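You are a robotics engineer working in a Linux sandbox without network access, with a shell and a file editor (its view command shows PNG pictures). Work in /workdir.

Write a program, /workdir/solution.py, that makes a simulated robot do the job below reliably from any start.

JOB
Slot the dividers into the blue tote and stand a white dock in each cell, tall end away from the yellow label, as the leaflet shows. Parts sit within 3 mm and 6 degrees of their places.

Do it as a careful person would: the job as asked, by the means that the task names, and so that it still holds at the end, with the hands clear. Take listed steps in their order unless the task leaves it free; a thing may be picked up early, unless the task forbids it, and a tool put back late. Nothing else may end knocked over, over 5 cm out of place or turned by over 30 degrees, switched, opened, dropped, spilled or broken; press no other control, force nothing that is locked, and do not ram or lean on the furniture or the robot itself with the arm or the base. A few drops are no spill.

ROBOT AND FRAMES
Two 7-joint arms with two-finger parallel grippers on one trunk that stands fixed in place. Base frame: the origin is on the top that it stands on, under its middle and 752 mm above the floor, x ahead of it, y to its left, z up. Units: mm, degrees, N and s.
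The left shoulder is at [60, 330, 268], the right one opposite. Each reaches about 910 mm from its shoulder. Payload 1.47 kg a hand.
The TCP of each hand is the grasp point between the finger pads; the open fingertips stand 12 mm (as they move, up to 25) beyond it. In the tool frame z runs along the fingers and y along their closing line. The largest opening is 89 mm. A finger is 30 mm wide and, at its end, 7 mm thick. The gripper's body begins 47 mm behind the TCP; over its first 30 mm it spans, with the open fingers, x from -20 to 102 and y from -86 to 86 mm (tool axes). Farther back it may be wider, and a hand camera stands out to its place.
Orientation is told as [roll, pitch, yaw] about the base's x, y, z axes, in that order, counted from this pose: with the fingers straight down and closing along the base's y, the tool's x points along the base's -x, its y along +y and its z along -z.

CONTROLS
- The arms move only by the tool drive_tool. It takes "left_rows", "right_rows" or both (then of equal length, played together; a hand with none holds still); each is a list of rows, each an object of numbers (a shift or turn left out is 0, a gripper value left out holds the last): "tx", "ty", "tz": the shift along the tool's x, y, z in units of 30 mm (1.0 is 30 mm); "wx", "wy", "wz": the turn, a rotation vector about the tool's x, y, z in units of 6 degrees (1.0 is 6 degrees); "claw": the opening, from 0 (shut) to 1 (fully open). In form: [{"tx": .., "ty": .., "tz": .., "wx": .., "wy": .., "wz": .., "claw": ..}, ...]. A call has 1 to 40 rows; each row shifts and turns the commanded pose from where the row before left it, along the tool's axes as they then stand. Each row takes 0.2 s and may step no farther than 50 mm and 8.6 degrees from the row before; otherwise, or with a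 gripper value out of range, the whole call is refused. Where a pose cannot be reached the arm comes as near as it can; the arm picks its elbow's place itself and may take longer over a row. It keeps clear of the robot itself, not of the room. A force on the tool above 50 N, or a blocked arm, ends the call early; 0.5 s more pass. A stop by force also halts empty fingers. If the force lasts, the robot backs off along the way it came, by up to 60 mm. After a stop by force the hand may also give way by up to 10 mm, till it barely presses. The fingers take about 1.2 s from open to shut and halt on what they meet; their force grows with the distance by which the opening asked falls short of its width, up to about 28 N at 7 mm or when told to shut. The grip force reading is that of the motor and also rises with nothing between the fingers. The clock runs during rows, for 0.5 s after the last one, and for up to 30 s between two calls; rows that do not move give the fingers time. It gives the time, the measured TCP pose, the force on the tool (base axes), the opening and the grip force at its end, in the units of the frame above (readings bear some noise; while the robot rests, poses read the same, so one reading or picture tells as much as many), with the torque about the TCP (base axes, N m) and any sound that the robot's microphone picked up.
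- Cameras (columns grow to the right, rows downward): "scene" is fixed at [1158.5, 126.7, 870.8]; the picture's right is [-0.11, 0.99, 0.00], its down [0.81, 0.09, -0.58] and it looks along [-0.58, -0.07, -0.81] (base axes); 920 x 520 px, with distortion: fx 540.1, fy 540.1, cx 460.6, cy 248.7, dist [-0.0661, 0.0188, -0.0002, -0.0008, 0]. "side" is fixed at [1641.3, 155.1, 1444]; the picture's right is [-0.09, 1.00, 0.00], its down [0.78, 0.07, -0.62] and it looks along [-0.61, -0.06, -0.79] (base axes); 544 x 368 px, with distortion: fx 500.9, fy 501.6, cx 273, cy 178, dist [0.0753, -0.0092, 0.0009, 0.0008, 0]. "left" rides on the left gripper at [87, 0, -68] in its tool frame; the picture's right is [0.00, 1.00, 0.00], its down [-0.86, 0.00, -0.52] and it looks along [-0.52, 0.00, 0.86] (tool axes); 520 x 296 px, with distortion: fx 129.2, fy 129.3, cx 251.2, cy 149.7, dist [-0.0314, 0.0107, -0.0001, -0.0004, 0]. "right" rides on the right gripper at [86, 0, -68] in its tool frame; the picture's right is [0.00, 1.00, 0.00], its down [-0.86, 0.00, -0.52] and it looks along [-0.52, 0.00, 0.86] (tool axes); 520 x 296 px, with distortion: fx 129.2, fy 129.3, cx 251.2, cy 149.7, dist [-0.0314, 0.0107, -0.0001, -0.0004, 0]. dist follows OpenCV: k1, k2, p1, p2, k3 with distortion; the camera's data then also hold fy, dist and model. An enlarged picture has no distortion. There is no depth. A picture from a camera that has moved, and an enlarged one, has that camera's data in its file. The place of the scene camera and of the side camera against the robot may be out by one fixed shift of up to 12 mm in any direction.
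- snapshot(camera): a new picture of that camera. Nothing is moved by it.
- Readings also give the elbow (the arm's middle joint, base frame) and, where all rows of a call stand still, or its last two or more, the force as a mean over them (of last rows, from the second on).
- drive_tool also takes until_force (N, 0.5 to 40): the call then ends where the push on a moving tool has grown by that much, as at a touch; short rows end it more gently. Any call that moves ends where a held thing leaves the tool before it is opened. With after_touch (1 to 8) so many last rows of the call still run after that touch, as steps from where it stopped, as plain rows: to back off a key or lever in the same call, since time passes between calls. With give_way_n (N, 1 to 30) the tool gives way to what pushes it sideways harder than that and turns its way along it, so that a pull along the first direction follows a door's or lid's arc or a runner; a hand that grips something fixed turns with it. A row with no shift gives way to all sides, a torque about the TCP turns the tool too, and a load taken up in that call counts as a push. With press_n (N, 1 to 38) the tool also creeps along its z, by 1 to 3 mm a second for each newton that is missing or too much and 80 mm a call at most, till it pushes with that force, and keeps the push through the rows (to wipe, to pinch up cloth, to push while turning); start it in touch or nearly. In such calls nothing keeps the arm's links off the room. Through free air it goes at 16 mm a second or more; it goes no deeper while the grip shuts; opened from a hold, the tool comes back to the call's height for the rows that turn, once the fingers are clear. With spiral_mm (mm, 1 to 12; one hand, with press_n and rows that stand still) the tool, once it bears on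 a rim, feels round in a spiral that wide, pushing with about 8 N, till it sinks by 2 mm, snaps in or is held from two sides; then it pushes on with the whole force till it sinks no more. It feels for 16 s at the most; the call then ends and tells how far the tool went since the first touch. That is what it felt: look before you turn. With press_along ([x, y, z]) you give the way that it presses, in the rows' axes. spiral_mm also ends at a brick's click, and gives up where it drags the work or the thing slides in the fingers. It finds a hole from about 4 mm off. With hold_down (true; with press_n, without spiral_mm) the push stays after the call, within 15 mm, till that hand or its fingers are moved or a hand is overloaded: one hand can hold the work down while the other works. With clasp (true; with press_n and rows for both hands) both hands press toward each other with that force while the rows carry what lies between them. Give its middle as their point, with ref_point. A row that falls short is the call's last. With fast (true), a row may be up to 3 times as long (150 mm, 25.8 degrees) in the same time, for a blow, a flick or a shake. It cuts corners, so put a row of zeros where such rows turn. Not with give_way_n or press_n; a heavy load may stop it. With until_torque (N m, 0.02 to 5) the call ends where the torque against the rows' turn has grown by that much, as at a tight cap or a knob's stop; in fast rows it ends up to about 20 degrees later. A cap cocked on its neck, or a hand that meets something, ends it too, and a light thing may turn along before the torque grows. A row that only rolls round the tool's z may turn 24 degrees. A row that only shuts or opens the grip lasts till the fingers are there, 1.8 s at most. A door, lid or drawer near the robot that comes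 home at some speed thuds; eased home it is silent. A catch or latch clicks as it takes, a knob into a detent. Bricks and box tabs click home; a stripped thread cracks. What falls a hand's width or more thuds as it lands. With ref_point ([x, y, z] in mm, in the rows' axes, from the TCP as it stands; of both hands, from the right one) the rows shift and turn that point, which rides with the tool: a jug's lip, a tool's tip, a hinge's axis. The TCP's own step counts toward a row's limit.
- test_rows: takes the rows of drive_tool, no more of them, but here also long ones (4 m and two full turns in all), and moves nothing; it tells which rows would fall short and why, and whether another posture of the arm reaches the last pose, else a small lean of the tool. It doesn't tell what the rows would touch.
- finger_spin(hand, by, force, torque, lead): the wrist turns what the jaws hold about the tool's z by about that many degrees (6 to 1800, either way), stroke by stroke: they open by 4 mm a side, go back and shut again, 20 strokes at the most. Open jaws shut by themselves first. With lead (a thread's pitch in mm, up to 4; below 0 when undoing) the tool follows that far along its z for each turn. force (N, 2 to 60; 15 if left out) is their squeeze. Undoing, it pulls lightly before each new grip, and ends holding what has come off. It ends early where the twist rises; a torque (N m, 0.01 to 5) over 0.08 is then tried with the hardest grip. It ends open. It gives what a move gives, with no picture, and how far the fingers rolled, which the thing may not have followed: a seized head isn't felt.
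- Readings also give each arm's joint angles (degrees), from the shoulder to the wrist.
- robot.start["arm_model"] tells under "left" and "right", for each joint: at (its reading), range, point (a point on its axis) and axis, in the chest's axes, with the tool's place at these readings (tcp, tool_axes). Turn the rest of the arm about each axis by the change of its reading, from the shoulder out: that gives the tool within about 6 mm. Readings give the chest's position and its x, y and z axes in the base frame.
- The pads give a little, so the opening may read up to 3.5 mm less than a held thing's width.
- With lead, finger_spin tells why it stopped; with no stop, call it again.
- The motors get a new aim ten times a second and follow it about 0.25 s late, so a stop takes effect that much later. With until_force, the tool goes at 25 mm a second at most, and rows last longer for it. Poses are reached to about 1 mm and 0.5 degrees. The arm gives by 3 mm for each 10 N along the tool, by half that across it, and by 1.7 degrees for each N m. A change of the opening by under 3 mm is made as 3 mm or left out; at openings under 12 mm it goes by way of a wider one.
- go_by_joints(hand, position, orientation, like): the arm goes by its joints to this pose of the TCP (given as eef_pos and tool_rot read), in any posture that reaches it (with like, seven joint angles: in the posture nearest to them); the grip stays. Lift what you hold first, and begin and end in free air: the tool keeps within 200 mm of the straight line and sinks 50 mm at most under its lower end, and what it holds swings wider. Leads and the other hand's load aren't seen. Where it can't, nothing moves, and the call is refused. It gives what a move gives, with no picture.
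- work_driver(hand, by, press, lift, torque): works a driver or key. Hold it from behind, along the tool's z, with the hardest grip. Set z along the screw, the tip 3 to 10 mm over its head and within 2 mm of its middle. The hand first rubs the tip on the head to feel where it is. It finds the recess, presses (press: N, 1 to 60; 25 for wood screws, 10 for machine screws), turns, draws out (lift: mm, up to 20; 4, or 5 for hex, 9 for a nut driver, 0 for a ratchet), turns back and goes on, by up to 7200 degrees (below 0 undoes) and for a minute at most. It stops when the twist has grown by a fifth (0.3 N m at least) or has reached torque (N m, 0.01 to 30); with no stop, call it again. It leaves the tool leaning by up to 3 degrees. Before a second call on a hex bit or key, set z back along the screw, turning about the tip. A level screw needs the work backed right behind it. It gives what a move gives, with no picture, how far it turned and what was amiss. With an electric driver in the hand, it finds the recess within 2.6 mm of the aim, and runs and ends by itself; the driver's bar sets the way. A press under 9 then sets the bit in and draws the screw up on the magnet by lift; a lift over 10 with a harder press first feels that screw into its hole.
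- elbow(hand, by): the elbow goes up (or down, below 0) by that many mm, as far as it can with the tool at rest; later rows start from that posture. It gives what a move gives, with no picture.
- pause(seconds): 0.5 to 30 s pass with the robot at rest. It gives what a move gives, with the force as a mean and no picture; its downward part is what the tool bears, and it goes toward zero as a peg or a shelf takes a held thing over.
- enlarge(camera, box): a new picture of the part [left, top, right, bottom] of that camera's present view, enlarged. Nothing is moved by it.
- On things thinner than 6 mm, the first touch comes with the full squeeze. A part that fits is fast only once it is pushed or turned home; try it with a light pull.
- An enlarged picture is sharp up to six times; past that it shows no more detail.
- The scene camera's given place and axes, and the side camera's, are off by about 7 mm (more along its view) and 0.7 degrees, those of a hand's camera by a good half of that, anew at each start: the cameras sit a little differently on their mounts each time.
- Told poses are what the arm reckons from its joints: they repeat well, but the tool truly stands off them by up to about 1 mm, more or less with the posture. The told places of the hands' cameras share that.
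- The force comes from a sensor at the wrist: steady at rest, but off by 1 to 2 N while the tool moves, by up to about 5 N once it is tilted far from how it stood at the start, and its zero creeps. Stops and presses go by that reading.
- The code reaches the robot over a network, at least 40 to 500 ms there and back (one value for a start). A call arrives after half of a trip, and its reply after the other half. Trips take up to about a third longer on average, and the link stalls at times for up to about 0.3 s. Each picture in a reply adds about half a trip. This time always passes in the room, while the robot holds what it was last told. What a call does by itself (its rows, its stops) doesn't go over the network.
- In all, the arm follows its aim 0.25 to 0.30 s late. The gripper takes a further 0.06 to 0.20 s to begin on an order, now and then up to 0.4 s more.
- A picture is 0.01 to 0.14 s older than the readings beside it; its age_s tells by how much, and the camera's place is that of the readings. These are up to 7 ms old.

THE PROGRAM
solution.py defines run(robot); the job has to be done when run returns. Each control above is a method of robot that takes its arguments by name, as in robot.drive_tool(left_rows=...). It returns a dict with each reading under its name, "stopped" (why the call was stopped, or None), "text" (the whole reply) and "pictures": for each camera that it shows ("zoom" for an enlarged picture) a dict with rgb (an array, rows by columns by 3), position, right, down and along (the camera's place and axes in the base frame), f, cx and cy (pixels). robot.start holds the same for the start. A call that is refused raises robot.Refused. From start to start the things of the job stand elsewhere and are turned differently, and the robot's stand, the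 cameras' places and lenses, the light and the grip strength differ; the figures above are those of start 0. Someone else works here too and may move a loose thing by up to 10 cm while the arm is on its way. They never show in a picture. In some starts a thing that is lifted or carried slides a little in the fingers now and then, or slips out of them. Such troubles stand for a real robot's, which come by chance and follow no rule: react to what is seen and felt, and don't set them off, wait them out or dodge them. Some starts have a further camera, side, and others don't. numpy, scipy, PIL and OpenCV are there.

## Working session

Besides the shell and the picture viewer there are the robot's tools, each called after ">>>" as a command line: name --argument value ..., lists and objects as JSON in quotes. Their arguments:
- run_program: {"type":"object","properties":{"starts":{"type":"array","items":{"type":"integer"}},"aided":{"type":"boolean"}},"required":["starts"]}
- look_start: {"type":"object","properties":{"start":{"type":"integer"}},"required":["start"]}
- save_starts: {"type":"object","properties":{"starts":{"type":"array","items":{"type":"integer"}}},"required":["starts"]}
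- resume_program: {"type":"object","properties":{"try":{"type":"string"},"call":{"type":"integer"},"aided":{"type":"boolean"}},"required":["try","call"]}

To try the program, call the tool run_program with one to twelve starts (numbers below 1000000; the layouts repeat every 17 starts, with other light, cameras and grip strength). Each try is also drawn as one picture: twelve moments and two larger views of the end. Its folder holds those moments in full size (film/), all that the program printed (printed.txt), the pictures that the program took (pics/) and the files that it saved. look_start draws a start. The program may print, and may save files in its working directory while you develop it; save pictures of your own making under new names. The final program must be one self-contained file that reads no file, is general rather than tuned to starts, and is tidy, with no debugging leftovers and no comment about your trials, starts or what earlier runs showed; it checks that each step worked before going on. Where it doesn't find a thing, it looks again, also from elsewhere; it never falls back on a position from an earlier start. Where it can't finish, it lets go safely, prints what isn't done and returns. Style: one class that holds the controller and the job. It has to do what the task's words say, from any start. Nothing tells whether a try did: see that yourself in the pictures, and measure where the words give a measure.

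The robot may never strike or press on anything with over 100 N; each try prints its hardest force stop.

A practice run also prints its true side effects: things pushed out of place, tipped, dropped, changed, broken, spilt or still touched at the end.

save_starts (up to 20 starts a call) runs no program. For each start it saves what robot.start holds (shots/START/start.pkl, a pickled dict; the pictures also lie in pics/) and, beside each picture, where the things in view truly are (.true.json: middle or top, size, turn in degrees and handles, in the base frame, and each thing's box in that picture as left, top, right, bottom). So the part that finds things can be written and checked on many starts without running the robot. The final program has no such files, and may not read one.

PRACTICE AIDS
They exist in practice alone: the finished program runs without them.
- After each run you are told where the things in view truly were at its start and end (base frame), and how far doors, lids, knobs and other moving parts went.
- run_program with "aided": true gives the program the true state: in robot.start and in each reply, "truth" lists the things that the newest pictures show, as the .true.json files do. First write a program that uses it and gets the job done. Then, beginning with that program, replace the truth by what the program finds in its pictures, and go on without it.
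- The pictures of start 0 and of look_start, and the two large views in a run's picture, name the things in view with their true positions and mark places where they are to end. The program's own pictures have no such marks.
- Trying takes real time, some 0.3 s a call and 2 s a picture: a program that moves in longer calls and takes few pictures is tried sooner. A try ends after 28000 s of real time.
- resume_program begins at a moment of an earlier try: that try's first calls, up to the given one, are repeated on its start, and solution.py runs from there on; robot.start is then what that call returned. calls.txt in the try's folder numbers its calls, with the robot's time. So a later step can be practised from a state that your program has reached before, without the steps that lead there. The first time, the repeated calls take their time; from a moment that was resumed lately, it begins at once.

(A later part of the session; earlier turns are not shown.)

```bash
cd /workdir && cat src/f_job.py; cat dev.py
```

```text
    # -------- keeping track of the parts

    def missing(self, kind):
        return sum(place.kind is kind for place in self.places) - sum(thing.kind is kind for thing in self.things)

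    def forget(self, thing):
        self.things = [other for other in self.things if other is not thing]

    def fit(self, kind, pose, spread, views, *without):
        """The part that the views show near a pose, with a score that tells how plainly."""
        solids = self.solids(*without)
        pose = polish(kind, search(kind, pose, spread, views, solids), spread, views, solids, pose)
        plainness = score(kind, pose, views, solids)
        flat = settled(kind, inverse(self.tote) @ pose)
        if flat is not None:
            pose = polish(kind, self.tote @ flat, level_spread(flat, 2, 2), views, solids)
        elif kind is not DOCK:
            sunk = clearances(balls_at(placed(pose, kind.corners), 0), solids[:len(LEVELS)]).min(initial=0)
            pose = shift(-sunk * Z) @ pose
        return SimpleNamespace(kind=kind, pose=pose, score=plainness)

    def recognise(self, thing, spread, views):
        """A known part as the views show it, a dock either way round."""
        poses = lookalikes(DOCK, thing.pose) if thing.kind is DOCK else [thing.pose]
        return max((self.fit(thing.kind, pose, spread, views, thing) for pose in poses), key=lambda seen: seen.score)

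    def credible(self, thing, views):
        """Whether a dock has room where it seems to be, or a divider shows brown that is no other divider's."""
        if thing.kind is DOCK:
            return has_room(thing.pose, np.vstack([self.solids(), self.furniture()]))
        others = self.solids(*(other for other in self.things if other.kind is DOCK))[len(GROUND):]
        points, values = placed(thing.pose, box(np.linspace(-90, 90, 12), (0,), (-6, 6))), [[0]]
        free = (clearances(balls_at(points, 2), others) > 0).all(1)
        for view in views:
            cast = redness(np.percentile(self.lenses[view.camera].rgb, 99, axis=(0, 1)))
            brown = redness(sample(view.rgb, project(view, points[None]))[0]) - cast
            shown = in_sight(view, points, self.solids()[len(LEVELS):])
            values.append((brown * free * in_sight(view, points, others, 1000))[shown])
        return np.median(np.hstack(values)) > 0.035

    def adopt(self, found, views):
        """Keeps the credible ones of some new parts. Where that makes too many of a kind, the faintest goes."""
        for thing in sorted(found, key=lambda thing: -thing.score):
            if self.credible(thing, views):
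                self.things.append(thing)
            if self.missing(thing.kind) < 0:
                self.forget(min((other for other in self.things if other.kind is thing.kind),
                                key=lambda other: other.score + self.seated(other) - 0.08 * (other is thing)))

    def detect(self, kind, frame, views, thorough):
        """The unknown parts of one kind that the views may show round a frame."""
        found, sure = [], [thing.pose for thing in self.things if thing.kind is kind and thing.score > SURE]
        for batch in guesses(kind, frame, views, self.solids()):
            for guess in batch:
                if all(max(apart(pose, guess)) > 10 for pose in sure):
                    seen = self.fit(kind, guess, [4, 4, 3, 3, 3, 3], views)
                    if seen.score > SEEN and self.credible(seen, views):
                        found.append(seen)
                        sure += twins(kind, seen.pose) if seen.score > SURE else []
            spots = {tuple(np.round(thing.pose[:2, 3] / 40)) for thing in found if thing.score > SURE}
            if not thorough or (kind is DOCK and len(spots) >= self.missing(kind)):
                break
        return found

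    def survey(self, point, thorough):
        """Takes stock round a point from several sides, if thorough of fallen parts too; gives what shows faintly."""
        frame = shift([*point[:2], self.tote[2, 3]]) @ turn(Z, self.heading())
        region, views = placed(frame, box((-130, 130), (-190, 190), (20,))), []
        for heading in (0, 90, 180, -90) if thorough else (0, 180):
            views.append(self.view(self.go_look(frame[:3, 3], 220, self.heading() + heading), region))
        views += [self.view(camera, region) for camera in self.fixed_cameras]
        return [thing for kind in KINDS for thing in self.take_stock(kind, frame, views, thorough)]

    def take_stock(self, kind, frame, views, thorough):
        """Brings what is known of one kind round a frame up to date, and gives what shows only faintly."""
        def plainness(thing):
            return self.fit(kind, thing.pose, np.full(6, 1.5), views, thing).score

        near = [thing for thing in self.things
                if thing.kind is kind and apart(frame, thing.pose)[0] < (190 if thorough else 150)]
        found = []
        for thing, now in [(thing, plainness(thing)) for thing in near if not self.seated(thing)]:
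            if now < 0.85 * thing.score:
                # It is pushed aside or half hidden, so it stays only if nothing plainer takes its place.
                self.forget(thing)
                thing.score = min(now + 0.15, PLAIN + 0.05)
                found.append(thing)
        found += self.detect(kind, frame, views, thorough) if self.missing(kind) else []
        self.adopt([thing for thing in found if thing.score > PLAIN], views)
        if kind is (self.open_places() + self.places[-1:])[0].kind:
            for thing in filter(self.seated, near):
                if plainness(thing) < 0.8 * SEEN:
                    self.forget(thing)
        return [thing for thing in found if SEEN < thing.score <= PLAIN and self.credible(thing, views)]

    def find_parts(self, hints):
        """Looks round until every part shows plainly, first at the hints; in the end a fainter one will do."""
        near = list(placed(self.tote, box((-250, 250), (10,), (0,))))
        far = list(placed(self.tote, box((0, -330, 330), (-110, 130), (0,))))
        faint = []
        for point, thorough in chain(product(hints, [True]), product(near + far, [False]), product(far + near, [True])):
            if any(map(self.missing, KINDS)):
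                faint += self.survey(point, thorough)
        self.things += sorted((thing for thing in faint if self.missing(thing.kind)), key=lambda thing: thing.score)[-1:]

    def seated(self, thing):
        return any(fills(thing, place) for place in self.places)

    def open_places(self):
        return [place for place in self.places if not any(fills(thing, place) for thing in self.things)]

    # -------- planning

    def approach(self, hand, thing, pose, *openings):
        """The cost of bringing the tool to a pose, with the postures behind it and above it; or None."""
        arm, solids = self.arms[hand], self.solids(thing)
        balls = np.vstack([hand_balls(min(opening, WIDEST)) for opening in openings])
        if (pose[2, 2] > -0.45 or np.linalg.norm(pose[:3, 3] - 247 * pose[:3, 2] - arm.points[0]) > 725
                or clearances(moved_balls(pose, balls), solids).min() < -2):
            return None
        best = None
        for swivel in (0, -30, 30):
            postures = [posture(arm, pose, swivel)]
            if postures[0] is not None:
                postures += [solve(arm, stop, postures[0]) for stop in
                             (pose @ shift(-20 * Z), pose @ shift(-HOVER * Z), shift(HOVER * Z) @ pose)]
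            if any(joints is None for joints in postures) or near_singular(postures):
                continue
            room = self.room(hand, postures, balls, solids, MARGIN)
            cost = abs(swivel) / 60 + (AMPLE_ROOM - room) ** 2 / 5
            if room > 0 and (best is None or cost < best.cost):
                best = SimpleNamespace(cost=cost, behind=postures[2], above=postures[3])
        return best

    def plan(self, thing, grasps, targets):
        """The cheapest way to carry a thing to one of the target poses, or None."""
        best = None
        for hold, hand in product(sorted(grasps, key=lambda hold: hold.cost), HANDS):
            if best and best.cost <= hold.cost:
                break
            start = thing.pose @ hold.start
            failures = sum(max(apart(start, tried)) < 8 for tried in self.tried_grips)
            taking = self.approach(hand, thing, start, hold.opening, hold.opening if hold.draw else hold.width)
            for target in targets if taking else ():
                leaving = self.approach(hand, thing, target @ hold.held, release_opening(hold.width))
                if leaving:
                    swing = np.abs(taking.above - leaving.above).max() + np.abs(taking.above - self.joints(hand))[1]
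                    cost = hold.cost + taking.cost + leaving.cost + swing / 200 + 8 * failures
                    if best is None or cost < best.cost:
                        best = SimpleNamespace(cost=cost, thing=thing, hand=hand, hold=hold, target=target,
                                               taking=taking, leaving=leaving)
        return best

    def spots(self, thing, poses):
        """Those of some poses in the tote's frame where there is room for a thing, the nearest first."""
        skin = balls_at(thing.kind.edges[:, 0], 10 if thing.kind is DOCK else -1)
        solids = self.solids(thing)[len(LEVELS):]
        return sorted((pose for pose in self.tote @ poses if clearances(moved_balls(pose, skin), solids).min() > 0),
                      key=lambda pose: apart(thing.pose, pose)[0])

    def plan_aside(self, thing):
        """A way to put a thing where, and as, it can be taken for seating; a fallen dock may be laid there first."""
        goal = next(place for place in self.open_places() if place.kind is thing.kind)
        origin, useful = thing.pose, []
        for thing.pose in self.spots(thing, DOCK_SPOTS if thing.kind is DOCK else DIVIDER_SPOTS):
            if len(useful) < 20 and self.plan_seating(thing, goal, 2 if thing.kind is DOCK else None):
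                useful.append(thing.pose)
        thing.pose, grasps = origin, moving_grasps(thing.kind, origin)
        plan = self.plan(thing, grasps, useful)
        if plan is None and thing.kind is DOCK and origin[2, 2] < 0.7:
            falls_over = [inverse(resting(DOCK, 4)[0]) @ resting(DOCK, face)[0] for face in range(4)]
            return self.plan(thing, grasps, [spot @ fall for spot, fall in product(useful[:12], falls_over)])
        return plan

    def plan_seating(self, thing, place, choice=None):
        grasps = sorted(seating_grasps(thing.kind, thing.pose), key=lambda hold: hold.cost)[:choice]
        return self.plan(thing, grasps, twins(thing.kind, shift(DOCK_RELEASE * (thing.kind is DOCK) * Z) @ place.pose))

    def plan_next(self, place):
        """The next carry toward filling a place, or None."""
        def urgency(thing):
            """What lies in the tote or on top of something goes first, then what is nearest."""
            x, y, z = step_between(self.tote, thing.pose)[:3]
            can_wait = max(abs(x), abs(y)) > 125 and z + lowest(thing.kind, np.eye(4)) < 5
            return can_wait, min(np.linalg.norm(thing.pose[:3, 3] - arm.points[0]) for arm in self.arms.values())

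        loose = sorted((thing for thing in self.things if thing.kind is place.kind and not self.seated(thing)),
                       key=urgency)
        for _, group in groupby(loose, key=lambda thing: urgency(thing)[0]):
            group = list(group)
            for plan in chain((self.plan_seating(thing, place) for thing in group), map(self.plan_aside, group)):
                if plan:
                    return plan
        return None

    def plan_leaflet(self, place):
        """Where the leaflet has to stand for the next carry to become possible."""
        origin = self.leaflet
        try:
            for offset in (0, 130, -130, 190, -190):
                self.leaflet = self.leaflet_home @ shift(offset * X)
                way = np.linspace(placed(origin, LEAFLET.edges[:, 0]), placed(self.leaflet, LEAFLET.edges[:, 0]), 8)
                if (clearances(balls_at(np.vstack(way), 4), self.solids()[len(LEVELS):]).min() > 0
                        and clearances(self.trunk, self.furniture()).min() > 0 and self.plan_next(place)):
                    return self.leaflet
        finally:
            self.leaflet = origin
        self.things = [thing for thing in self.things if self.seated(thing)]
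        raise RuntimeError(f"no {place.kind.name} can be taken")

    # -------- carrying

    def check_load(self):
        """Raises if what was held is no longer between the fingers."""
        if self.load and ("left the tool" in str(self.readings["stopped"])
                          or self.opening(self.load.hand) < 0.55 * self.load.hold.width):
            thing, self.load = self.load.thing, None
            self.forget(thing)
            raise RuntimeError(f"a {thing.kind.name} slipped out")

    def pick(self, plan):
        hand, thing, hold = plan.hand, plan.thing, plan.hold
        self.reach(hand, plan.taking.behind)
        self.set_jaws(hand, hold.opening + 30)
        views = [self.view(hand, placed(thing.pose, 1.3 * thing.kind.corners))]
        seen = self.recognise(thing, level_spread(thing.pose, 3, 2), views)
        if seen.score < SEEN:
            self.forget(thing)
            raise RuntimeError(f"a {thing.kind.name} is not where it was")
        turned, thing.pose = apart(thing.pose, seen.pose)[1] > 15, seen.pose
        if turned:
            raise RuntimeError(f"a {thing.kind.name} stands another way round than it seemed to")
        start = thing.pose @ hold.start
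        self.set_jaws(hand, hold.opening)
        self.glide(hand, start @ shift(-(HOVER - 15) * Z))
        self.glide(hand, start @ shift(hold.press * Z), pace=4, force=6)
        if apart(self.tool(hand), start)[0] < 4:
            if hold.draw:
                self.set_jaws(hand, 12)
                self.glide(hand, start @ shift(-hold.draw * Z), pace=1.5)
            self.set_jaws(hand, 0)
        if abs(self.opening(hand) - hold.width) > 0.8 + 0.2 * hold.width:
            self.forget(thing)
            self.let_go(hand, hold.opening)
            raise RuntimeError(f"a {thing.kind.name} could not be gripped")
        plan.grip, self.load = hold.held, plan
        self.glide(hand, shift(HOVER * Z) @ self.tool(hand))
        self.check_load()

    def tote_views(self, hand, kind, pose):
        """Close views of a part at the tote, each set right by the tote's rim."""
        points = np.vstack([placed(pose, kind.corners), placed(self.tote, TOTE.corners[1::2])])
        views = [self.view(camera, points) for camera in [hand] + self.fixed_cameras]
        for view in views:
            self.anchor(view, TOTE, self.tote, [1, 1, 1, 0.3, 0.3, 0.3])
        close = self.view(hand, placed(pose, 1.2 * kind.corners))
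        close.pose = views[0].pose
        return [close] + views[1:]

    def line_up(self, rise):
        """Moves the load to that far above its target, by where the pictures show it to be in the fingers."""
        load, thing = self.load, self.load.thing
        self.glide(load.hand, shift(rise * Z) @ load.target @ load.grip)
        for _ in range(3):
            self.check_load()
            thing.pose = self.tool(load.hand) @ inverse(load.grip)
            views = self.tote_views(load.hand, thing.kind, thing.pose)
            seen = self.fit(thing.kind, thing.pose, slide_spread(load.grip), views, thing)
            goal, grip = shift(rise * Z) @ load.target, inverse(seen.pose) @ self.tool(load.hand)
            if seen.score > SEEN and max(apart(grip, load.hold.held)) < 15 and self.can_glide(load.hand, goal @ grip):
                load.grip = grip
            self.glide(load.hand, goal @ load.grip)
            if corner_gap(seen.kind, seen.pose, goal) < 1.2:
                break

    def lower(self):
        """Lowers the load on to its target, and tells whether it came down there."""
        load = self.load
        rise = 8 + max(0, self.tote[2, 3] + RIM - lowest(load.thing.kind, load.target))
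        self.line_up(rise)
        end = shift(-1.5 * Z) @ load.target @ shift(-DOCK_SKID * (load.thing.kind is DOCK) * Y)
        self.glide(load.hand, end @ load.grip, pace=3, force=8)
        short = self.tool(load.hand)[2, 3] - (load.target @ load.grip)[2, 3]
        if short > 8:
            self.check_load()
            self.glide(load.hand, shift((rise - short) * Z) @ self.tool(load.hand))
        return short <= 8

    def let_go(self, hand, opening):
        self.load = None
        self.set_jaws(hand, opening)
        self.glide(hand, self.tool(hand) @ shift(-HOVER * Z))

    def put(self, plan):
        """Sets the load down at its target and sees how it stands; what will not go down there is taken back."""
        hand, thing, origin = plan.hand, plan.thing, plan.thing.pose
        self.travel(hand, plan.leaving.above)
        if not any(self.lower() for _ in range(3)):
            if not plan.hold.draw:
                self.glide(hand, skeleton(self.arms[hand], plan.leaving.above)[0])
                self.travel(hand, plan.taking.above)
                plan.target = origin
                self.lower()
            raise RuntimeError(f"a {thing.kind.name} would not go down")
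        self.let_go(hand, release_opening(self.opening(hand)))
        thing.pose = plan.target
        views = self.tote_views(hand, thing.kind, thing.pose)
        seen = self.recognise(thing, [2 if thing.kind is DOCK else 0.3, 2, 3, 1, 1, 2], views)
        if seen.score < SEEN or corner_gap(thing.kind, seen.pose, thing.pose) > 8:
            self.forget(thing)
            raise RuntimeError(f"a {thing.kind.name} did not stay as it was put")
        thing.pose = seen.pose

    def carry(self, plan):
        """Carries out a plan. Its grip counts against later plans until the part is seated."""
        self.tried_grips.append(plan.thing.pose @ plan.hold.start)
        self.pick(plan)
        self.put(plan)
        if self.seated(plan.thing):
            self.tried_grips = []

    def move_leaflet(self, goal):
        """Takes the leaflet by its top edge and moves it along its length, barely off the table."""
        ways = [(self.approach(hand, None, self.leaflet @ hold.held, hold.opening), hand, hold)
                for hand, hold in product(HANDS, leaflet_grasps())]
        ways = [(way, hand, hold) for way, hand, hold in ways
                if way and solve(self.arms[hand], goal @ hold.held, way.behind) is not None]
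        if not ways:
            raise RuntimeError("the leaflet is out of reach")
        way, hand, hold = min(ways, key=lambda choice: choice[0].cost + choice[2].cost + abs(choice[0].behind[6]) / 90)
        self.reach(hand, way.behind)
        self.set_jaws(hand, hold.opening)
        if self.glide(hand, self.leaflet @ hold.held, force=4):
            self.set_jaws(hand, 0)
            for stop in (shift(4 * Z) @ self.leaflet, shift(4 * Z) @ goal, goal):
                self.glide(hand, stop @ hold.held)
            self.leaflet = self.tool(hand) @ inverse(hold.held)
        self.let_go(hand, hold.opening)
        self.park(hand)
        self.find_leaflet([self.view(camera) for camera in self.lenses])

    # -------- the job

    def free_hands(self):
        """Sets down what is still held, and lifts the hands off the work."""
        if self.load:
            hand, thing = self.load.hand, self.load.thing
            self.glide(hand, shift(-self.tool(hand)[2, 3] * Z) @ self.tool(hand), pace=4, force=4)
            self.let_go(hand, release_opening(self.opening(hand)))
            self.forget(thing)
        for hand in HANDS:
            if self.tool(hand)[2, 3] < 110:
                self.glide(hand, shift((120 - self.tool(hand)[2, 3]) * Z) @ self.tool(hand))

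    def pack(self):
        hints, setbacks = [], 0
        for _ in range(90):
            try:
                if not self.places:
                    self.find_workplace()
                if setbacks or not self.things:
                    self.find_parts(hints)
                if not self.open_places():
                    return
                plan = self.plan_next(self.open_places()[0])
                if plan:
                    self.carry(plan)
                    hints, setbacks = [], 0
                else:
                    self.move_leaflet(self.plan_leaflet(self.open_places()[0]))
            except (RuntimeError, self.robot.Refused) as setback:
                print(f"Setback: {setback}.")
                lower_hand = min((self.tool(hand)[:3, 3] for hand in HANDS), key=lambda point: point[2])
                hints = [lower_hand] if self.things else []
                self.free_hands()
                setbacks += 1
                if setbacks > 7:
                    return

    def run(self):
        self.pack()
        for _ in range(3):
            if self.places and corner_gap(LEAFLET, self.leaflet, self.leaflet_home) > 20:
                with suppress(RuntimeError, self.robot.Refused):
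                    self.move_leaflet(self.leaflet_home)
        for hand in HANDS:
            with suppress(RuntimeError, self.robot.Refused):
                self.park(hand)
        undone = [place.kind.name for place in self.open_places()] if self.places else ["everything"]
        print("Not in place: " + ", ".join(undone) + "." if undone else "The tote is packed.")


def run(robot):
    TotePacker(robot).run()


# ================= DEV ONLY
import sys, pickle, time, traceback, resource
np.set_printoptions(precision=1, suppress=True, linewidth=200)
DROPS, MAX_SURVEYS = [(.5,.25),(0.2,.5)], 8
def slim(v):
    d = dict(vars(v)); d['cache'] = {}; d['rgb'] = cv2.imencode('.png', v.rgb.astype(np.uint8))[1]; return d
class Dev(TotePacker):
    def __init__(s, robot):
        if 'scene' not in robot.start['pictures']:
            robot.start['pictures'] = {}
            for c in ('scene', 'left', 'right', 'side'):
                with suppress(Exception): q = robot.snapshot(camera=c); robot.start['pictures'][c] = q['pictures'][c]
        s.rec = []; s.n = 0; s.t0 = time.time(); s.depth = 0; s.vs = {}; s.vf = open('views.pkl', 'wb')
        s.last = []; s.looking = 0; s.surveys = 0; s.fresh = True; s.random = np.random.default_rng(int(robot.start['pictures']['scene']['rgb'].sum()))
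        s.rates = DROPS and DROPS[s.random.integers(len(DROPS))]; super().__init__(robot)
    def loc(s, p): return step_between(s.tote, p) if s.tote is not None else step_between(np.eye(4), p)
    def call(s, control, **a):
        s.n += 1
        try: r = super().call(control, **a)
        except s.robot.Refused as e:
            print('REFUSED', s.n, control, e); raise
        if r.get('stopped'): print('  stop', s.n, control, r['stopped'][:60], *[np.array(s.readings[h + '_wrist_force']) for h in HANDS if h + '_rows' in a])
        if control == 'go_by_joints':
            d = s.joints(a['hand']) - a['like']
            if np.abs(d).max() > 16: print('  like off', s.n, np.array(a['like']), d)
        return r
    def err(s, kind, pose):
        T = [t for t in s.readings.get('truth') or [] if kind.name in t['name']]
        if not T: return ''
        t = min(T, key=lambda t: np.linalg.norm(t['centre'] - pose[:3, 3]))
        y = np.degrees(np.arctan2(pose[1, 0], pose[0, 0])); m = 360 if kind is DOCK else 180
        return 'ERR %s yaw %.1f tilt %.0f/%s' % ((pose[:3, 3] - t['centre']) @ s.tote[:3, :3], (y - t['yaw'] + m / 2) % m - m / 2, np.degrees(np.arccos(np.clip(pose[2, 2], -1, 1))), t['tilt'])
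    def keep(s, views):
        for v in views:
            if not hasattr(v, 'id'): v.id = len(s.vs); s.vs[v.id] = s.vf.tell(); pickle.dump(slim(v), s.vf); s.vf.flush()
        return [v.id for v in views]
    def fit(s, kind, pose, spread, views, *without):
        r = super().fit(kind, pose, spread, views, *without); who = [f.name for f in traceback.extract_stack() if f.name in ('pick', 'put', 'line_up', 'survey', 'run')][-1]
        s.rec.append(dict(who=who, n=s.n, kind=kind.name, pose=pose, spread=spread, views=s.keep(views), solids=s.solids(*without).astype(np.float32), out=r.pose, score=r.score, truth=s.readings.get('truth'), tote=s.tote))
        if who == 'line_up': print('  fit', len(s.rec) - 1, who, kind.name, '%.2f' % r.score, 'moved', step_between(pose, r.pose), s.err(kind, r.pose))
        return r
    def anchor(s, view, kind, pose, spread, *a):
        if kind is FINGERS: view.fingers = 1
        p = view.pose; r = super().anchor(view, kind, pose, spread, *a); d = step_between(pose, view.pose @ inverse(p) @ pose)
        if r < .45 or spread[0] > 2 or np.abs(d[:2]).max() > 1.8: print('    anchor', view.camera, kind.name, d, '%.2f' % r, s.keep([view]))
        return r
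    def adopt(s, found, views):
        old = list(s.things); s.quiet = 1; super().adopt(found, views); s.quiet = 0; has = lambda t, L: any(t is o for o in L)
        for t in s.things:
            if not has(t, old): print('  adopt', t.kind.name, '%.2f' % t.score, s.loc(t.pose), s.err(t.kind, t.pose))
        for t in old:
            if not has(t, s.things): print('  replaced', t.kind.name, '%.2f' % t.score, s.loc(t.pose))
        rest = sorted((f for f in found if all(np.linalg.norm(f.pose[:3, 3] - t.pose[:3, 3]) > 20 for t in s.things)), key=lambda f: -f.score)
        for f in rest[:2]: print('  other', f.kind.name, '%.2f' % f.score, s.loc(f.pose))
    def recognise(s, thing, spread, views):
        n = len(s.rec); r = super().recognise(thing, spread, views); i = max(range(n, len(s.rec)), key=lambda i: s.rec[i]['score'])
        print('  fit', i, s.rec[i]['who'], r.kind.name, '%.2f' % r.score, 'alt %.2f' % min(q['score'] for q in s.rec[n:]), 'moved', step_between(thing.pose, r.pose), s.err(r.kind, r.pose)); return r
    def forget(s, t):
        if not getattr(s, 'quiet', 0): print('  forget', t.kind.name, s.loc(t.pose))
        super().forget(t)
    def view(s, *a):
        v = super().view(*a); s.last += [v] * s.looking; return v
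    def survey(s, point, fallen):
        s.surveys += 1; assert s.surveys <= MAX_SURVEYS
        print('SURVEY', s.n, s.loc(shift(point))[:3], fallen, 'real %.0f' % (time.time() - s.t0)); s.last = []; s.looking = 1; before = [(t.kind.name, t.pose, t.score) for t in s.things]; r = super().survey(point, fallen); s.looking = 0
        T = [t for t in s.readings.get('truth') or [] if all(np.linalg.norm(t['centre'] - o.pose[:3, 3]) > 6 for o in s.things)]
        if len(T) < 4: print('  LOST', len(s.rec), [(t['name'][:5], s.loc(shift(t['centre']) @ turn(Z, t['yaw']))[[0, 1, 2, 5]].round().tolist(), t['tilt']) for t in T])
        s.rec.append(dict(who='hunt', kind='', score=0, point=point, fallen=fallen, before=before, views=s.keep([v for v in s.last if not hasattr(v, 'fingers')]), things=[(t.kind.name, t.pose) for t in s.things], lost=T, truth=s.readings.get('truth'), tote=s.tote, leaflet=s.leaflet)); s.last = []
        return r
    def put(s, p):
        if DROPS and any(p.thing is t for t in s.first) and s.random.random() < s.rates[p.thing.kind is DOCK] and s.fresh:
            a = s.joints(p.hand); s.travel(p.hand, a + s.random.uniform(0.05, .85) * (p.leaving.above - a)); s.fresh = False
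            w = unit((p.target - s.tool(p.hand))[:3, 3] * [1, 1, 0]) @ s.tool(p.hand)[:3, :3] * .9; print('  DROP', s.n)
            s.call('drive_tool', **{p.hand + '_rows': [dict(tx=w[0], ty=w[1], tz=w[2], claw=min(1, (s.opening(p.hand) + 20) / WIDEST))] * 3}); s.set_jaws(p.hand, 0); s.check_load()
        super().put(p); s.surveys = 0; s.fresh = s.seated(p.thing); print('  SEATED' if s.fresh else '  UNSEATED', s.loc(p.thing.pose))
    def find_workplace(s):
        super().find_workplace(); print('TOTE', step_between(np.eye(4), s.tote), 'leaflet', s.loc(s.leaflet), s.mounts)
    def move_leaflet(s, g):
        print('LEAFLET', s.n, s.loc(s.leaflet), '->', s.loc(g)); super().move_leaflet(g); print('  now', s.n, s.loc(s.leaflet))
    def pick(s, p):
        s.first = getattr(s, 'first', list(s.things))
        print('PICK', s.n, p.thing.kind.name, p.hand, 'cost %.1f %.1f %.1f' % (p.hold.cost, p.taking.cost, p.leaving.cost), s.loc(p.thing.pose), '->', s.loc(p.target)[[0, 1, 2, 5]], 'lean %.0f' % np.degrees(np.arccos(-(p.thing.pose @ p.hold.start)[2, 2] * .999999)), 'w', p.hold.width, 't', s.readings['t'], 'real %.0f' % (time.time() - s.t0), 'cpu %.0f' % time.process_time(), 'rss', resource.getrusage(0).ru_maxrss // 1000)
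        super().pick(p); print('  opening', s.opening(p.hand))
    def lower(s):
        l = s.load; r = super().lower(); target = l.target; print('  lower', r, (s.tool(l.hand) - target @ l.grip)[:3, 3] @ s.tote[:3, :3], 'opening', s.opening(l.hand), np.array(s.readings[l.hand + '_wrist_force'])); return r
def run(robot):
    sys.stdout = open('log.txt', 'w', buffering=1); d = Dev(robot); print('LIMITS', [resource.getrlimit(k) for k in (resource.RLIMIT_AS, resource.RLIMIT_CPU, resource.RLIMIT_DATA)])
    try: d.run()
    except Exception: traceback.print_exc(file=sys.stdout)
    print('END calls', d.n, 't', d.readings['t'], 'real %.0f' % (time.time() - d.t0), 'cpu %.0f' % time.process_time(), 'rss', resource.getrusage(0).ru_maxrss // 1000)
    pickle.dump((d.rec, d.vs), open('log.pkl', 'wb')); sys.stdout.close(); sys.stdout = sys.__stdout__
```

```bash
cd /workdir && cat src/b_vision.py src/c_arm.py
```

```text
# ---------------------------------------------------------------- pictures

def make_view(picture, camera, mount, balls):
    """A picture with its lens, its told and its corrected pose, and the robot's balls at that moment."""
    told = shift(picture["position"])
    told[:3, :3] = Rotation.from_matrix(np.c_[picture["right"], picture["down"], picture["along"]]).as_matrix()
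    return SimpleNamespace(
        camera=camera, rgb=np.asarray(picture["rgb"], np.float32), told=told, pose=told @ motion(mount),
        focal=np.array([picture["f"], picture.get("fy", picture["f"])]), dist=picture.get("dist"),
        centre=np.array([picture["cx"], picture["cy"]]) - 0.5, balls=balls, cache={})


def project(view, points):
    local = (points - view.pose[:3, 3]) @ view.pose[:3, :3]
    flat = np.clip(local[..., :2] / np.maximum(local[..., 2:], 1e-3), -5, 5)
    if view.dist is not None:
        k1, k2, p1, p2, k3 = view.dist
        square = (flat ** 2).sum(-1, keepdims=True)
        gain = 1 + square * (k1 + square * (k2 + square * k3)) + 2 * (flat @ [p2, p1])[..., None]
        flat = flat * gain + square * [p2, p1]
    return flat * view.focal + view.centre


def sample(image, pixels):
    """The image's values at an array of pixels with two leading axes; zero outside it."""
    return cv2.remap(image, pixels.astype(np.float32), None, cv2.INTER_LINEAR)


def channel(view, colour):
    """An image in which things of that colour are bright."""
    if colour not in view.cache:
        red, green, blue = np.moveaxis(view.rgb, 2, 0)
        view.cache[colour] = {
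            "white": lambda: view.rgb.mean(2) - 0.6 * np.abs(cv2.GaussianBlur(red - blue, (0, 0), 0.7)),
            "blue": lambda: 0.5 * (blue - red),
            "tan": lambda: 1.5 * np.maximum(red - blue, -10),
            "yellow": lambda: 200 * (green - blue - 2 * np.abs(red - green)) / (green + blue + 20),
            "black": lambda: -blue}[colour]()
    return view.cache[colour]


def redness(colours):
    return (colours[..., 0] - colours[..., 1]) / (colours.sum(-1) + 20)


def falls(image, blur):
    """For each pixel the way in which the image falls; its length nears 1 on a clear edge."""
    smooth = cv2.GaussianBlur(image, (0, 0), blur)
    slope = -np.dstack(np.gradient(smooth)[::-1]) * np.hypot(blur, 1)
    return slope / (np.linalg.norm(slope, axis=2, keepdims=True) + 4)


def in_sight(view, points, solids, behind=-4):
    """Which points lie in the picture, with neither the robot nor a solid in front of them or that far behind."""
    eye, pixels = view.pose[:3, 3], project(view, points)
    seen = ((pixels > 3) & (pixels < np.array(view.rgb.shape[1::-1]) - 4)).all(1)
    depths, rays = np.linalg.norm(points - eye, axis=1), unit(points - eye)
    balls = view.balls[np.linalg.norm(view.balls[:, :3] - eye, axis=1) > view.balls[:, 3] + 12]
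    along = rays @ (balls[:, :3] - eye).T
    across = ((balls[:, :3] - eye) ** 2).sum(1) - along ** 2
    seen &= ~((across < balls[:, 3] ** 2) & (along > 0) & (along < depths[:, None])).any(1)
    if len(solids):
        rates = np.einsum("ri,spi->rsp", rays, solids[..., :3]) + 1e-9
        crossings = -(solids[..., :3] @ eye + solids[..., 3]) / rates
        enter, leave = np.where(rates < 0, crossings, 0).max(2), np.where(rates > 0, crossings, 1e9).min(2)
        seen &= ~((enter < leave) & (enter < depths[:, None] + behind)).any(1)
    return seen


def facing(kind, pose, eye):
    """The edge samples that show from the eye: points, directions and the ways toward their darker side."""
    points, tangents, normal, outward, other_normal, other_outward = np.moveaxis(kind.edges, 1, 0)
    to_eye = (eye - pose[:3, 3]) @ pose[:3, :3] - points
    first, second = (normal * to_eye).sum(1) > 0, (other_normal * to_eye).sum(1) > 0
    lighter = (normal - other_normal) @ pose[2, :3]
    outward = np.where((first & (~second | (lighter > 0)))[:, None], outward, other_outward)
    shown = (first ^ second) | (first & second & (np.abs(lighter) > 0.5) & (kind.colour == "white"))
    return np.array([points, points + tangents, points + outward])[:, shown]


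def crossing(pixels, ahead, beyond):
    """Unit steps across the edges that run from pixels to ahead, toward beyond."""
    across = unit(ahead - pixels) @ [[0, 1], [-1, 0]]
    return across * np.sign(((beyond - pixels) * across).sum(1))[:, None]


def outline(kind, pose, view, solids):
    """The shape's edge samples that are in sight, with the ways in which the picture falls across them."""
    samples = facing(kind, pose, view.pose[:3, 3])
    samples = samples[:, in_sight(view, placed(pose, samples[0]), solids)]
    pixels = project(view, placed(pose, samples))
    scale = view.focal[0] / np.linalg.norm(pose[:3, 3] - view.pose[:3, 3])
    return SimpleNamespace(view=view, points=samples[0], pixels=pixels[0], across=crossing(*pixels), scale=scale)


def outlines(kind, pose, views, solids):
    return [line for line in (outline(kind, pose, view, solids) for view in views) if len(line.points) > 3]


def agreement(kind, poses, lines, blur):
    """How well the outlines lie on edges of the pictures (up to 1) for each pose, at a blur in mm."""
    total, count = np.zeros(len(poses)), 10
    for line in lines:
        key = kind.colour, 2 ** int(np.clip(np.round(np.log2(blur * line.scale)), 0, 3))
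        if key not in line.view.cache:
            line.view.cache[key] = falls(channel(line.view, kind.colour), key[1]).astype(np.float32)
        found = sample(line.view.cache[key], project(line.view, placed(poses, line.points)))
        total += np.einsum("pei,ei->p", found, line.across)
        count += len(line.points)
    return total / count


def score(kind, pose, views, solids):
    return agreement(kind, pose[None], outlines(kind, pose, views, solids), 0.7)[0]


def search(kind, pose, spread, views, solids, rounds=7, count=250):
    """Narrows a cloud of poses, spread so widely in the shape's own axes, down on the pictures' edges."""
    random = np.random.default_rng(0)
    mean, scatter = np.zeros(6), np.diag(np.square(spread) + 1e-6)
    for index in range(rounds):
        if index % 2 == 0:
            lines = outlines(kind, pose @ motion(mean), views, solids)
        steps = np.vstack([mean, random.multivariate_normal(mean, scatter, count)])
        blur = max(0.7, 0.5 * np.median(spread[:3]) * 0.65 ** index)
        best = steps[np.argsort(-agreement(kind, pose @ motion(steps), lines, blur))[:count // 16]]
        mean, scatter = best[:count // 40].mean(0), 0.8 * np.cov(best.T) + 0.15 * scatter
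    return pose @ motion(mean)


def locate(kind, pose, spread, views, solids):
    """Like search, for a spread so wide that the edges half fit in several places."""
    poses = pose @ motion(np.random.default_rng(0).uniform(-2.5, 2.5, (12000, 6)) * spread)
    lines = outlines(kind, pose, views, solids)
    fits = np.hstack([agreement(kind, batch, lines, spread[0] / 5) for batch in np.split(poses, 24)])
    poses = [search(kind, guess, np.divide(spread, [4, 4, 2, 1, 1, 1]), views, solids, 9)
             for guess in poses[np.argsort(-fits)[:12]]]
    return max(poses, key=lambda pose: score(kind, pose, views, solids))


def rummage(frame, views, solids):
    """Rough poses for a dock that may lie in any attitude on the solids round a frame."""
    random, ranked = np.random.default_rng(0), []
    for corner in box(range(-180, 180, 72), range(-180, 180, 72), (0,)):
        middles = placed(frame, corner + random.uniform(0, (72, 72, 90), (700, 3)))
        middles = middles[np.abs(clearances(balls_at(middles, 26), solids).min(1)) < 12]
        for swing in Rotation.random(400 * (len(middles) > 0), random_state=random).as_rotvec(degrees=True):
            poses = motion(np.c_[middles, np.tile(swing, (len(middles), 1))])
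            fits = agreement(DOCK, poses, outlines(DOCK, poses.mean(0), views, NO_SOLIDS), 3)
            ranked.append((fits.max(), poses[fits.argmax()].copy()))
    return [pose for _, pose in sorted(ranked, key=lambda entry: -entry[0])[:80]]


def sift(poses, views, solids):
    """Refines rough poses of a dock, tries the better ones every way up, and gives the best."""
    for flips, count in ((FLIPS[:1], 6), (FLIPS, 3), (FLIPS, 6)):
        poses = [search(DOCK, pose @ flip, [4, 4, 4, 8, 8, 8], views, solids, 8) for pose in poses for flip in flips]
        poses = sorted(poses, key=lambda pose: -score(DOCK, pose, views, solids) - 0.1 * has_room(pose, solids))[:count]
    return poses


def edge_pixels(kind, line, reach):
    """The outline's samples that have a clear edge within reach pixels, moved on to that edge."""
    offsets = np.arange(-reach - 2, reach + 2.1, 0.25)
    sideways = np.arange(-2, 3)[:, None] * (line.across @ [[0, 1], [-1, 0]])[:, None, None]
    grid = line.pixels[:, None, None] + offsets[:, None, None] * line.across[:, None, None] + sideways
    profiles = map_coordinates(channel(line.view, kind.colour), [grid[..., 1], grid[..., 0]], order=1, mode="nearest")
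    slopes = -4 * gaussian_filter1d(profiles.mean(2), 2.5, axis=1, order=1)
    peaks = slopes[:, 8:-8].argmax(1) + 8
    before, top, after = (slopes[np.arange(len(peaks)), peaks + k] for k in (-1, 0, 1))
    clear = (top > 2.5) & (top > before) & (top > after)
    moves = offsets[peaks] + 0.125 * (before - after) / np.minimum(before - 2 * top + after, -1e-9)
    return SimpleNamespace(view=line.view, points=line.points[clear], across=line.across[clear], scale=line.scale,
                           pixels=(line.pixels + moves[:, None] * line.across)[clear])


def misses(line, poses):
    """How far each sample is off its edge for each pose, in units of the edge's uncertainty."""
    gaps = project(line.view, placed(poses, line.points)) - line.pixels
    return (gaps * line.across).sum(-1) / max(1.0, 0.6 * line.scale)


def polish(kind, pose, spread, views, solids, prior=None):
    """Fits a pose that is nearly right to the edges; it is held to prior within spread."""
    prior = pose if prior is None else prior
    step, stiffness = step_between(prior, pose), np.maximum(spread, 0.01) ** -2.0
    for reach in (2.0, 1.0):
        lines = [edge_pixels(kind, line, max(1.5, reach * line.scale))
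                 for line in outlines(kind, prior @ motion(step), views, solids)]
        for _ in range(4 if lines else 0):
            poses = prior @ motion(step + 0.01 * np.eye(7, 6, -1))
            errors = np.hstack([misses(line, poses) for line in lines])
            rates = (errors[1:] - errors[0]) / 0.01
            weighted = 0.2 * rates / (1 + errors[0] ** 2)
            step -= np.linalg.solve(weighted @ rates.T + np.diag(stiffness), weighted @ errors[0] + stiffness * step)
    return prior @ motion(step)


def match(kind, poses, view, half_size, count):
    """Slides poses that share one place over the table in one view, and gives those that fit best."""
    pitch, eye, middle = 2.0, view.pose[:3, 3], poses[0][:2, 3]
    band = 8 * eye[2] / half_size
    heights = placed(poses, kind.corners)[..., 2]
    level = max(heights.max() - band / 2, heights.mean())
    xs, ys = (np.arange(-half_size, half_size, pitch) + centre for centre in middle)
    grid = np.dstack([*np.meshgrid(xs, ys), np.full((len(ys), len(xs)), level)])
    blur = max(0.3, 0.7 * view.focal[0] / np.linalg.norm(poses[0][:3, 3] - eye))
    flat = sample(cv2.GaussianBlur(channel(view, kind.colour), (0, 0), blur), project(view, grid))
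    slopes = cv2.split(falls(flat, 1.0).astype(np.float32))
    best, best_index = np.zeros(flat.shape, np.float32), np.zeros(flat.shape, int)
    for index, pose in enumerate(poses):
        samples = placed(pose, facing(kind, pose, eye))
        rays = samples[:, np.abs(samples[0, :, 2] - level) < band] - eye
        cells = (eye[:2] + rays[..., :2] * (level - eye[2]) / rays[..., 2:] - middle) / pitch
        radius = int(np.abs(cells).max(initial=0)) + 1
        kernel = np.zeros((2 * radius + 1, 2 * radius + 1, 2), np.float32)
        columns, rows = np.round(cells[0].T).astype(int) + radius
        np.add.at(kernel, (rows, columns), crossing(*cells) / (len(rows) + 10))
        fit = sum(cv2.filter2D(slope, -1, part) for slope, part in zip(slopes, cv2.split(kernel)))
        best_index[fit > best] = index
        best = np.maximum(best, fit)
    peaks = np.argwhere((best == cv2.dilate(best, np.ones((11, 11)))) & (best > 0.2))
    peaks = sorted(map(tuple, peaks), key=lambda peak: -best[peak])[:count]
    return [shift([xs[j] - middle[0], ys[i] - middle[1], 0]) @ poses[best_index[i, j]] for i, j in peaks]


# ---------------------------------------------------------------- the arms

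FINGERS_DOWN = np.diag([-1.0, 1.0, -1.0, 1.0])
WIDEST = 88.9
SHOULDER_HOUSING = np.vstack([box((-40, 40), (55, 100), (-20, 35)), box((-40, 40), (-25, 15, 55, 100), (80, 120))])


def arm_model(start, hand):
    model, chest = start["arm_model"][hand], np.array(start["chest position"])
    tool = shift(chest + model["tcp"])
    tool[:3, :3] = Rotation.from_matrix(np.transpose(model["tool_axes"])).as_matrix()
    return SimpleNamespace(at=np.array(model["at"]), limits=np.array(model["range"]), points=chest + model["point"],
                           axes=unit(np.array(model["axis"])), tool=tool, sign=1 if hand == "right" else -1)


def skeleton(arm, joints):
    """The tool's pose, and a point on each joint's axis with that axis."""
    moves = [np.eye(4)]
    for point, axis, angle in zip(arm.points, arm.axes, joints - arm.at):
        swing = turn(axis, angle)
        swing[:3, 3] = point - swing[:3, :3] @ point
        moves.append(moves[-1] @ swing)
    moves = np.array(moves[1:])
    return (moves[-1] @ arm.tool, np.einsum("jab,jb->ja", moves[:, :3, :3], arm.points) + moves[:, :3, 3],
            np.einsum("jab,jb->ja", moves[:, :3, :3], arm.axes))


def solve(arm, pose, joints, free=np.ones(7)):
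    """The joint angles that reach a pose with the least motion of the free joints, or None."""
    for _ in range(40):
        tool, points, axes = skeleton(arm, joints)
        error = np.r_[(pose[:3, 3] - tool[:3, 3]) / 300, cv2.Rodrigues(pose[:3, :3] @ tool[:3, :3].T)[0].ravel()]
        if error @ error < 1e-7:
            inside = (joints > arm.limits[:, 0] + 2) & (joints < arm.limits[:, 1] - 2)
            return joints if inside.all() else None
        rates = np.vstack([np.cross(axes, tool[:3, 3] - points).T / 300, axes.T]) * free
        change = rates.T @ np.linalg.solve(rates @ rates.T + 1e-4 * np.eye(6), error)
        joints = joints + np.degrees(change) * min(1, 0.3 / np.abs(change).max())
    return None


def posture(arm, pose, swivel=0):
    """Joint angles for a pose with the elbow up and the upper arm rolled by swivel, or None."""
    reach = pose[:3, 3] - 247 * pose[:3, 2] - arm.points[0]
    bearing = np.degrees(np.arctan2(reach[1], reach[0]))
    roll = np.degrees(np.arctan2(reach @ pose[:3, 1], reach @ pose[:3, 0]))
    guess = np.array([arm.sign * (bearing - swivel / 2), 20, arm.sign * swivel, 100, 0, 60, -arm.sign * roll])
    return solve(arm, pose, guess, np.array([1, 1, 0, 1, 1, 1, 1]))


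def near_singular(postures):
    """Whether the wrist is nearly straight in one of some neighbouring postures, or a joint swings far between them."""
    return np.abs(postures)[:, 5].min() < 10 or np.ptp(postures, axis=0).max() > 40


def fingertip(opening):
    """How far the fingertips stand beyond the TCP."""
    return np.sqrt(55 ** 2 - (opening / 2 - 9) ** 2) - 30


def beads(start, end, radius, count):
    return balls_at(np.linspace(start, end, count), radius)


def hand_balls(opening):
    """The gripper and its camera as balls [x, y, z, radius] in the tool's frame."""
    pad, tip = opening / 2, fingertip(opening)
    half = np.vstack([
        beads((-12, pad + 3.5, tip - 3), (12, pad + 3.5, tip - 3), 3.5, 5),
        beads((-12, pad + 3.5, tip - 10), (12, pad + 3.5, tip - 10), 3.5, 5),
        beads((-9, pad + 7, tip - 20), (9, pad + 7, tip - 20), 7, 3),
        beads((-9, pad + 8, tip - 32), (9, pad + 8, tip - 32), 8, 3),
        beads((0, pad + 15, tip - 48), (0, pad + 26, tip - 62), 15, 2),
        beads((0, pad + 26, tip - 62), (0, 35, -90), 16, 3),
        beads((87, 14, -80), (50, 14, -100), 22, 2)])
    return np.vstack([half, half * [1, -1, 1, 1], beads((0, 0, -100), (0, 0, -245), 50, 4), [[-35, 0, -95, 32]]])


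def moved_balls(pose, balls):
    return np.c_[placed(pose, balls[:, :3]), balls[:, 3]]


def arm_balls(arm, joints, tool_balls):
    """The upper arm, and the rest of the arm with what is given in the tool's frame, as two sets of balls."""
    tool, (shoulder, _, upper, elbow, wrist, _, _), axes = skeleton(arm, joints)
    _, inward, along, elbow_in, forearm, wrist_in, _ = arm.sign * axes
    housing = shoulder + SHOULDER_HOUSING @ [np.cross(inward, along), inward, along]
    return (np.vstack([balls_at(housing, 33), beads(shoulder + 150 * along, upper - 20 * along, 52, 5)]),
            np.vstack([beads(elbow, elbow - 75 * elbow_in, 60, 3), beads(wrist - 300 * forearm, wrist, 55, 8),
                       beads(wrist - 90 * forearm - 45 * wrist_in, wrist - 55 * wrist_in, 50, 3),
                       moved_balls(tool, tool_balls)]))
```

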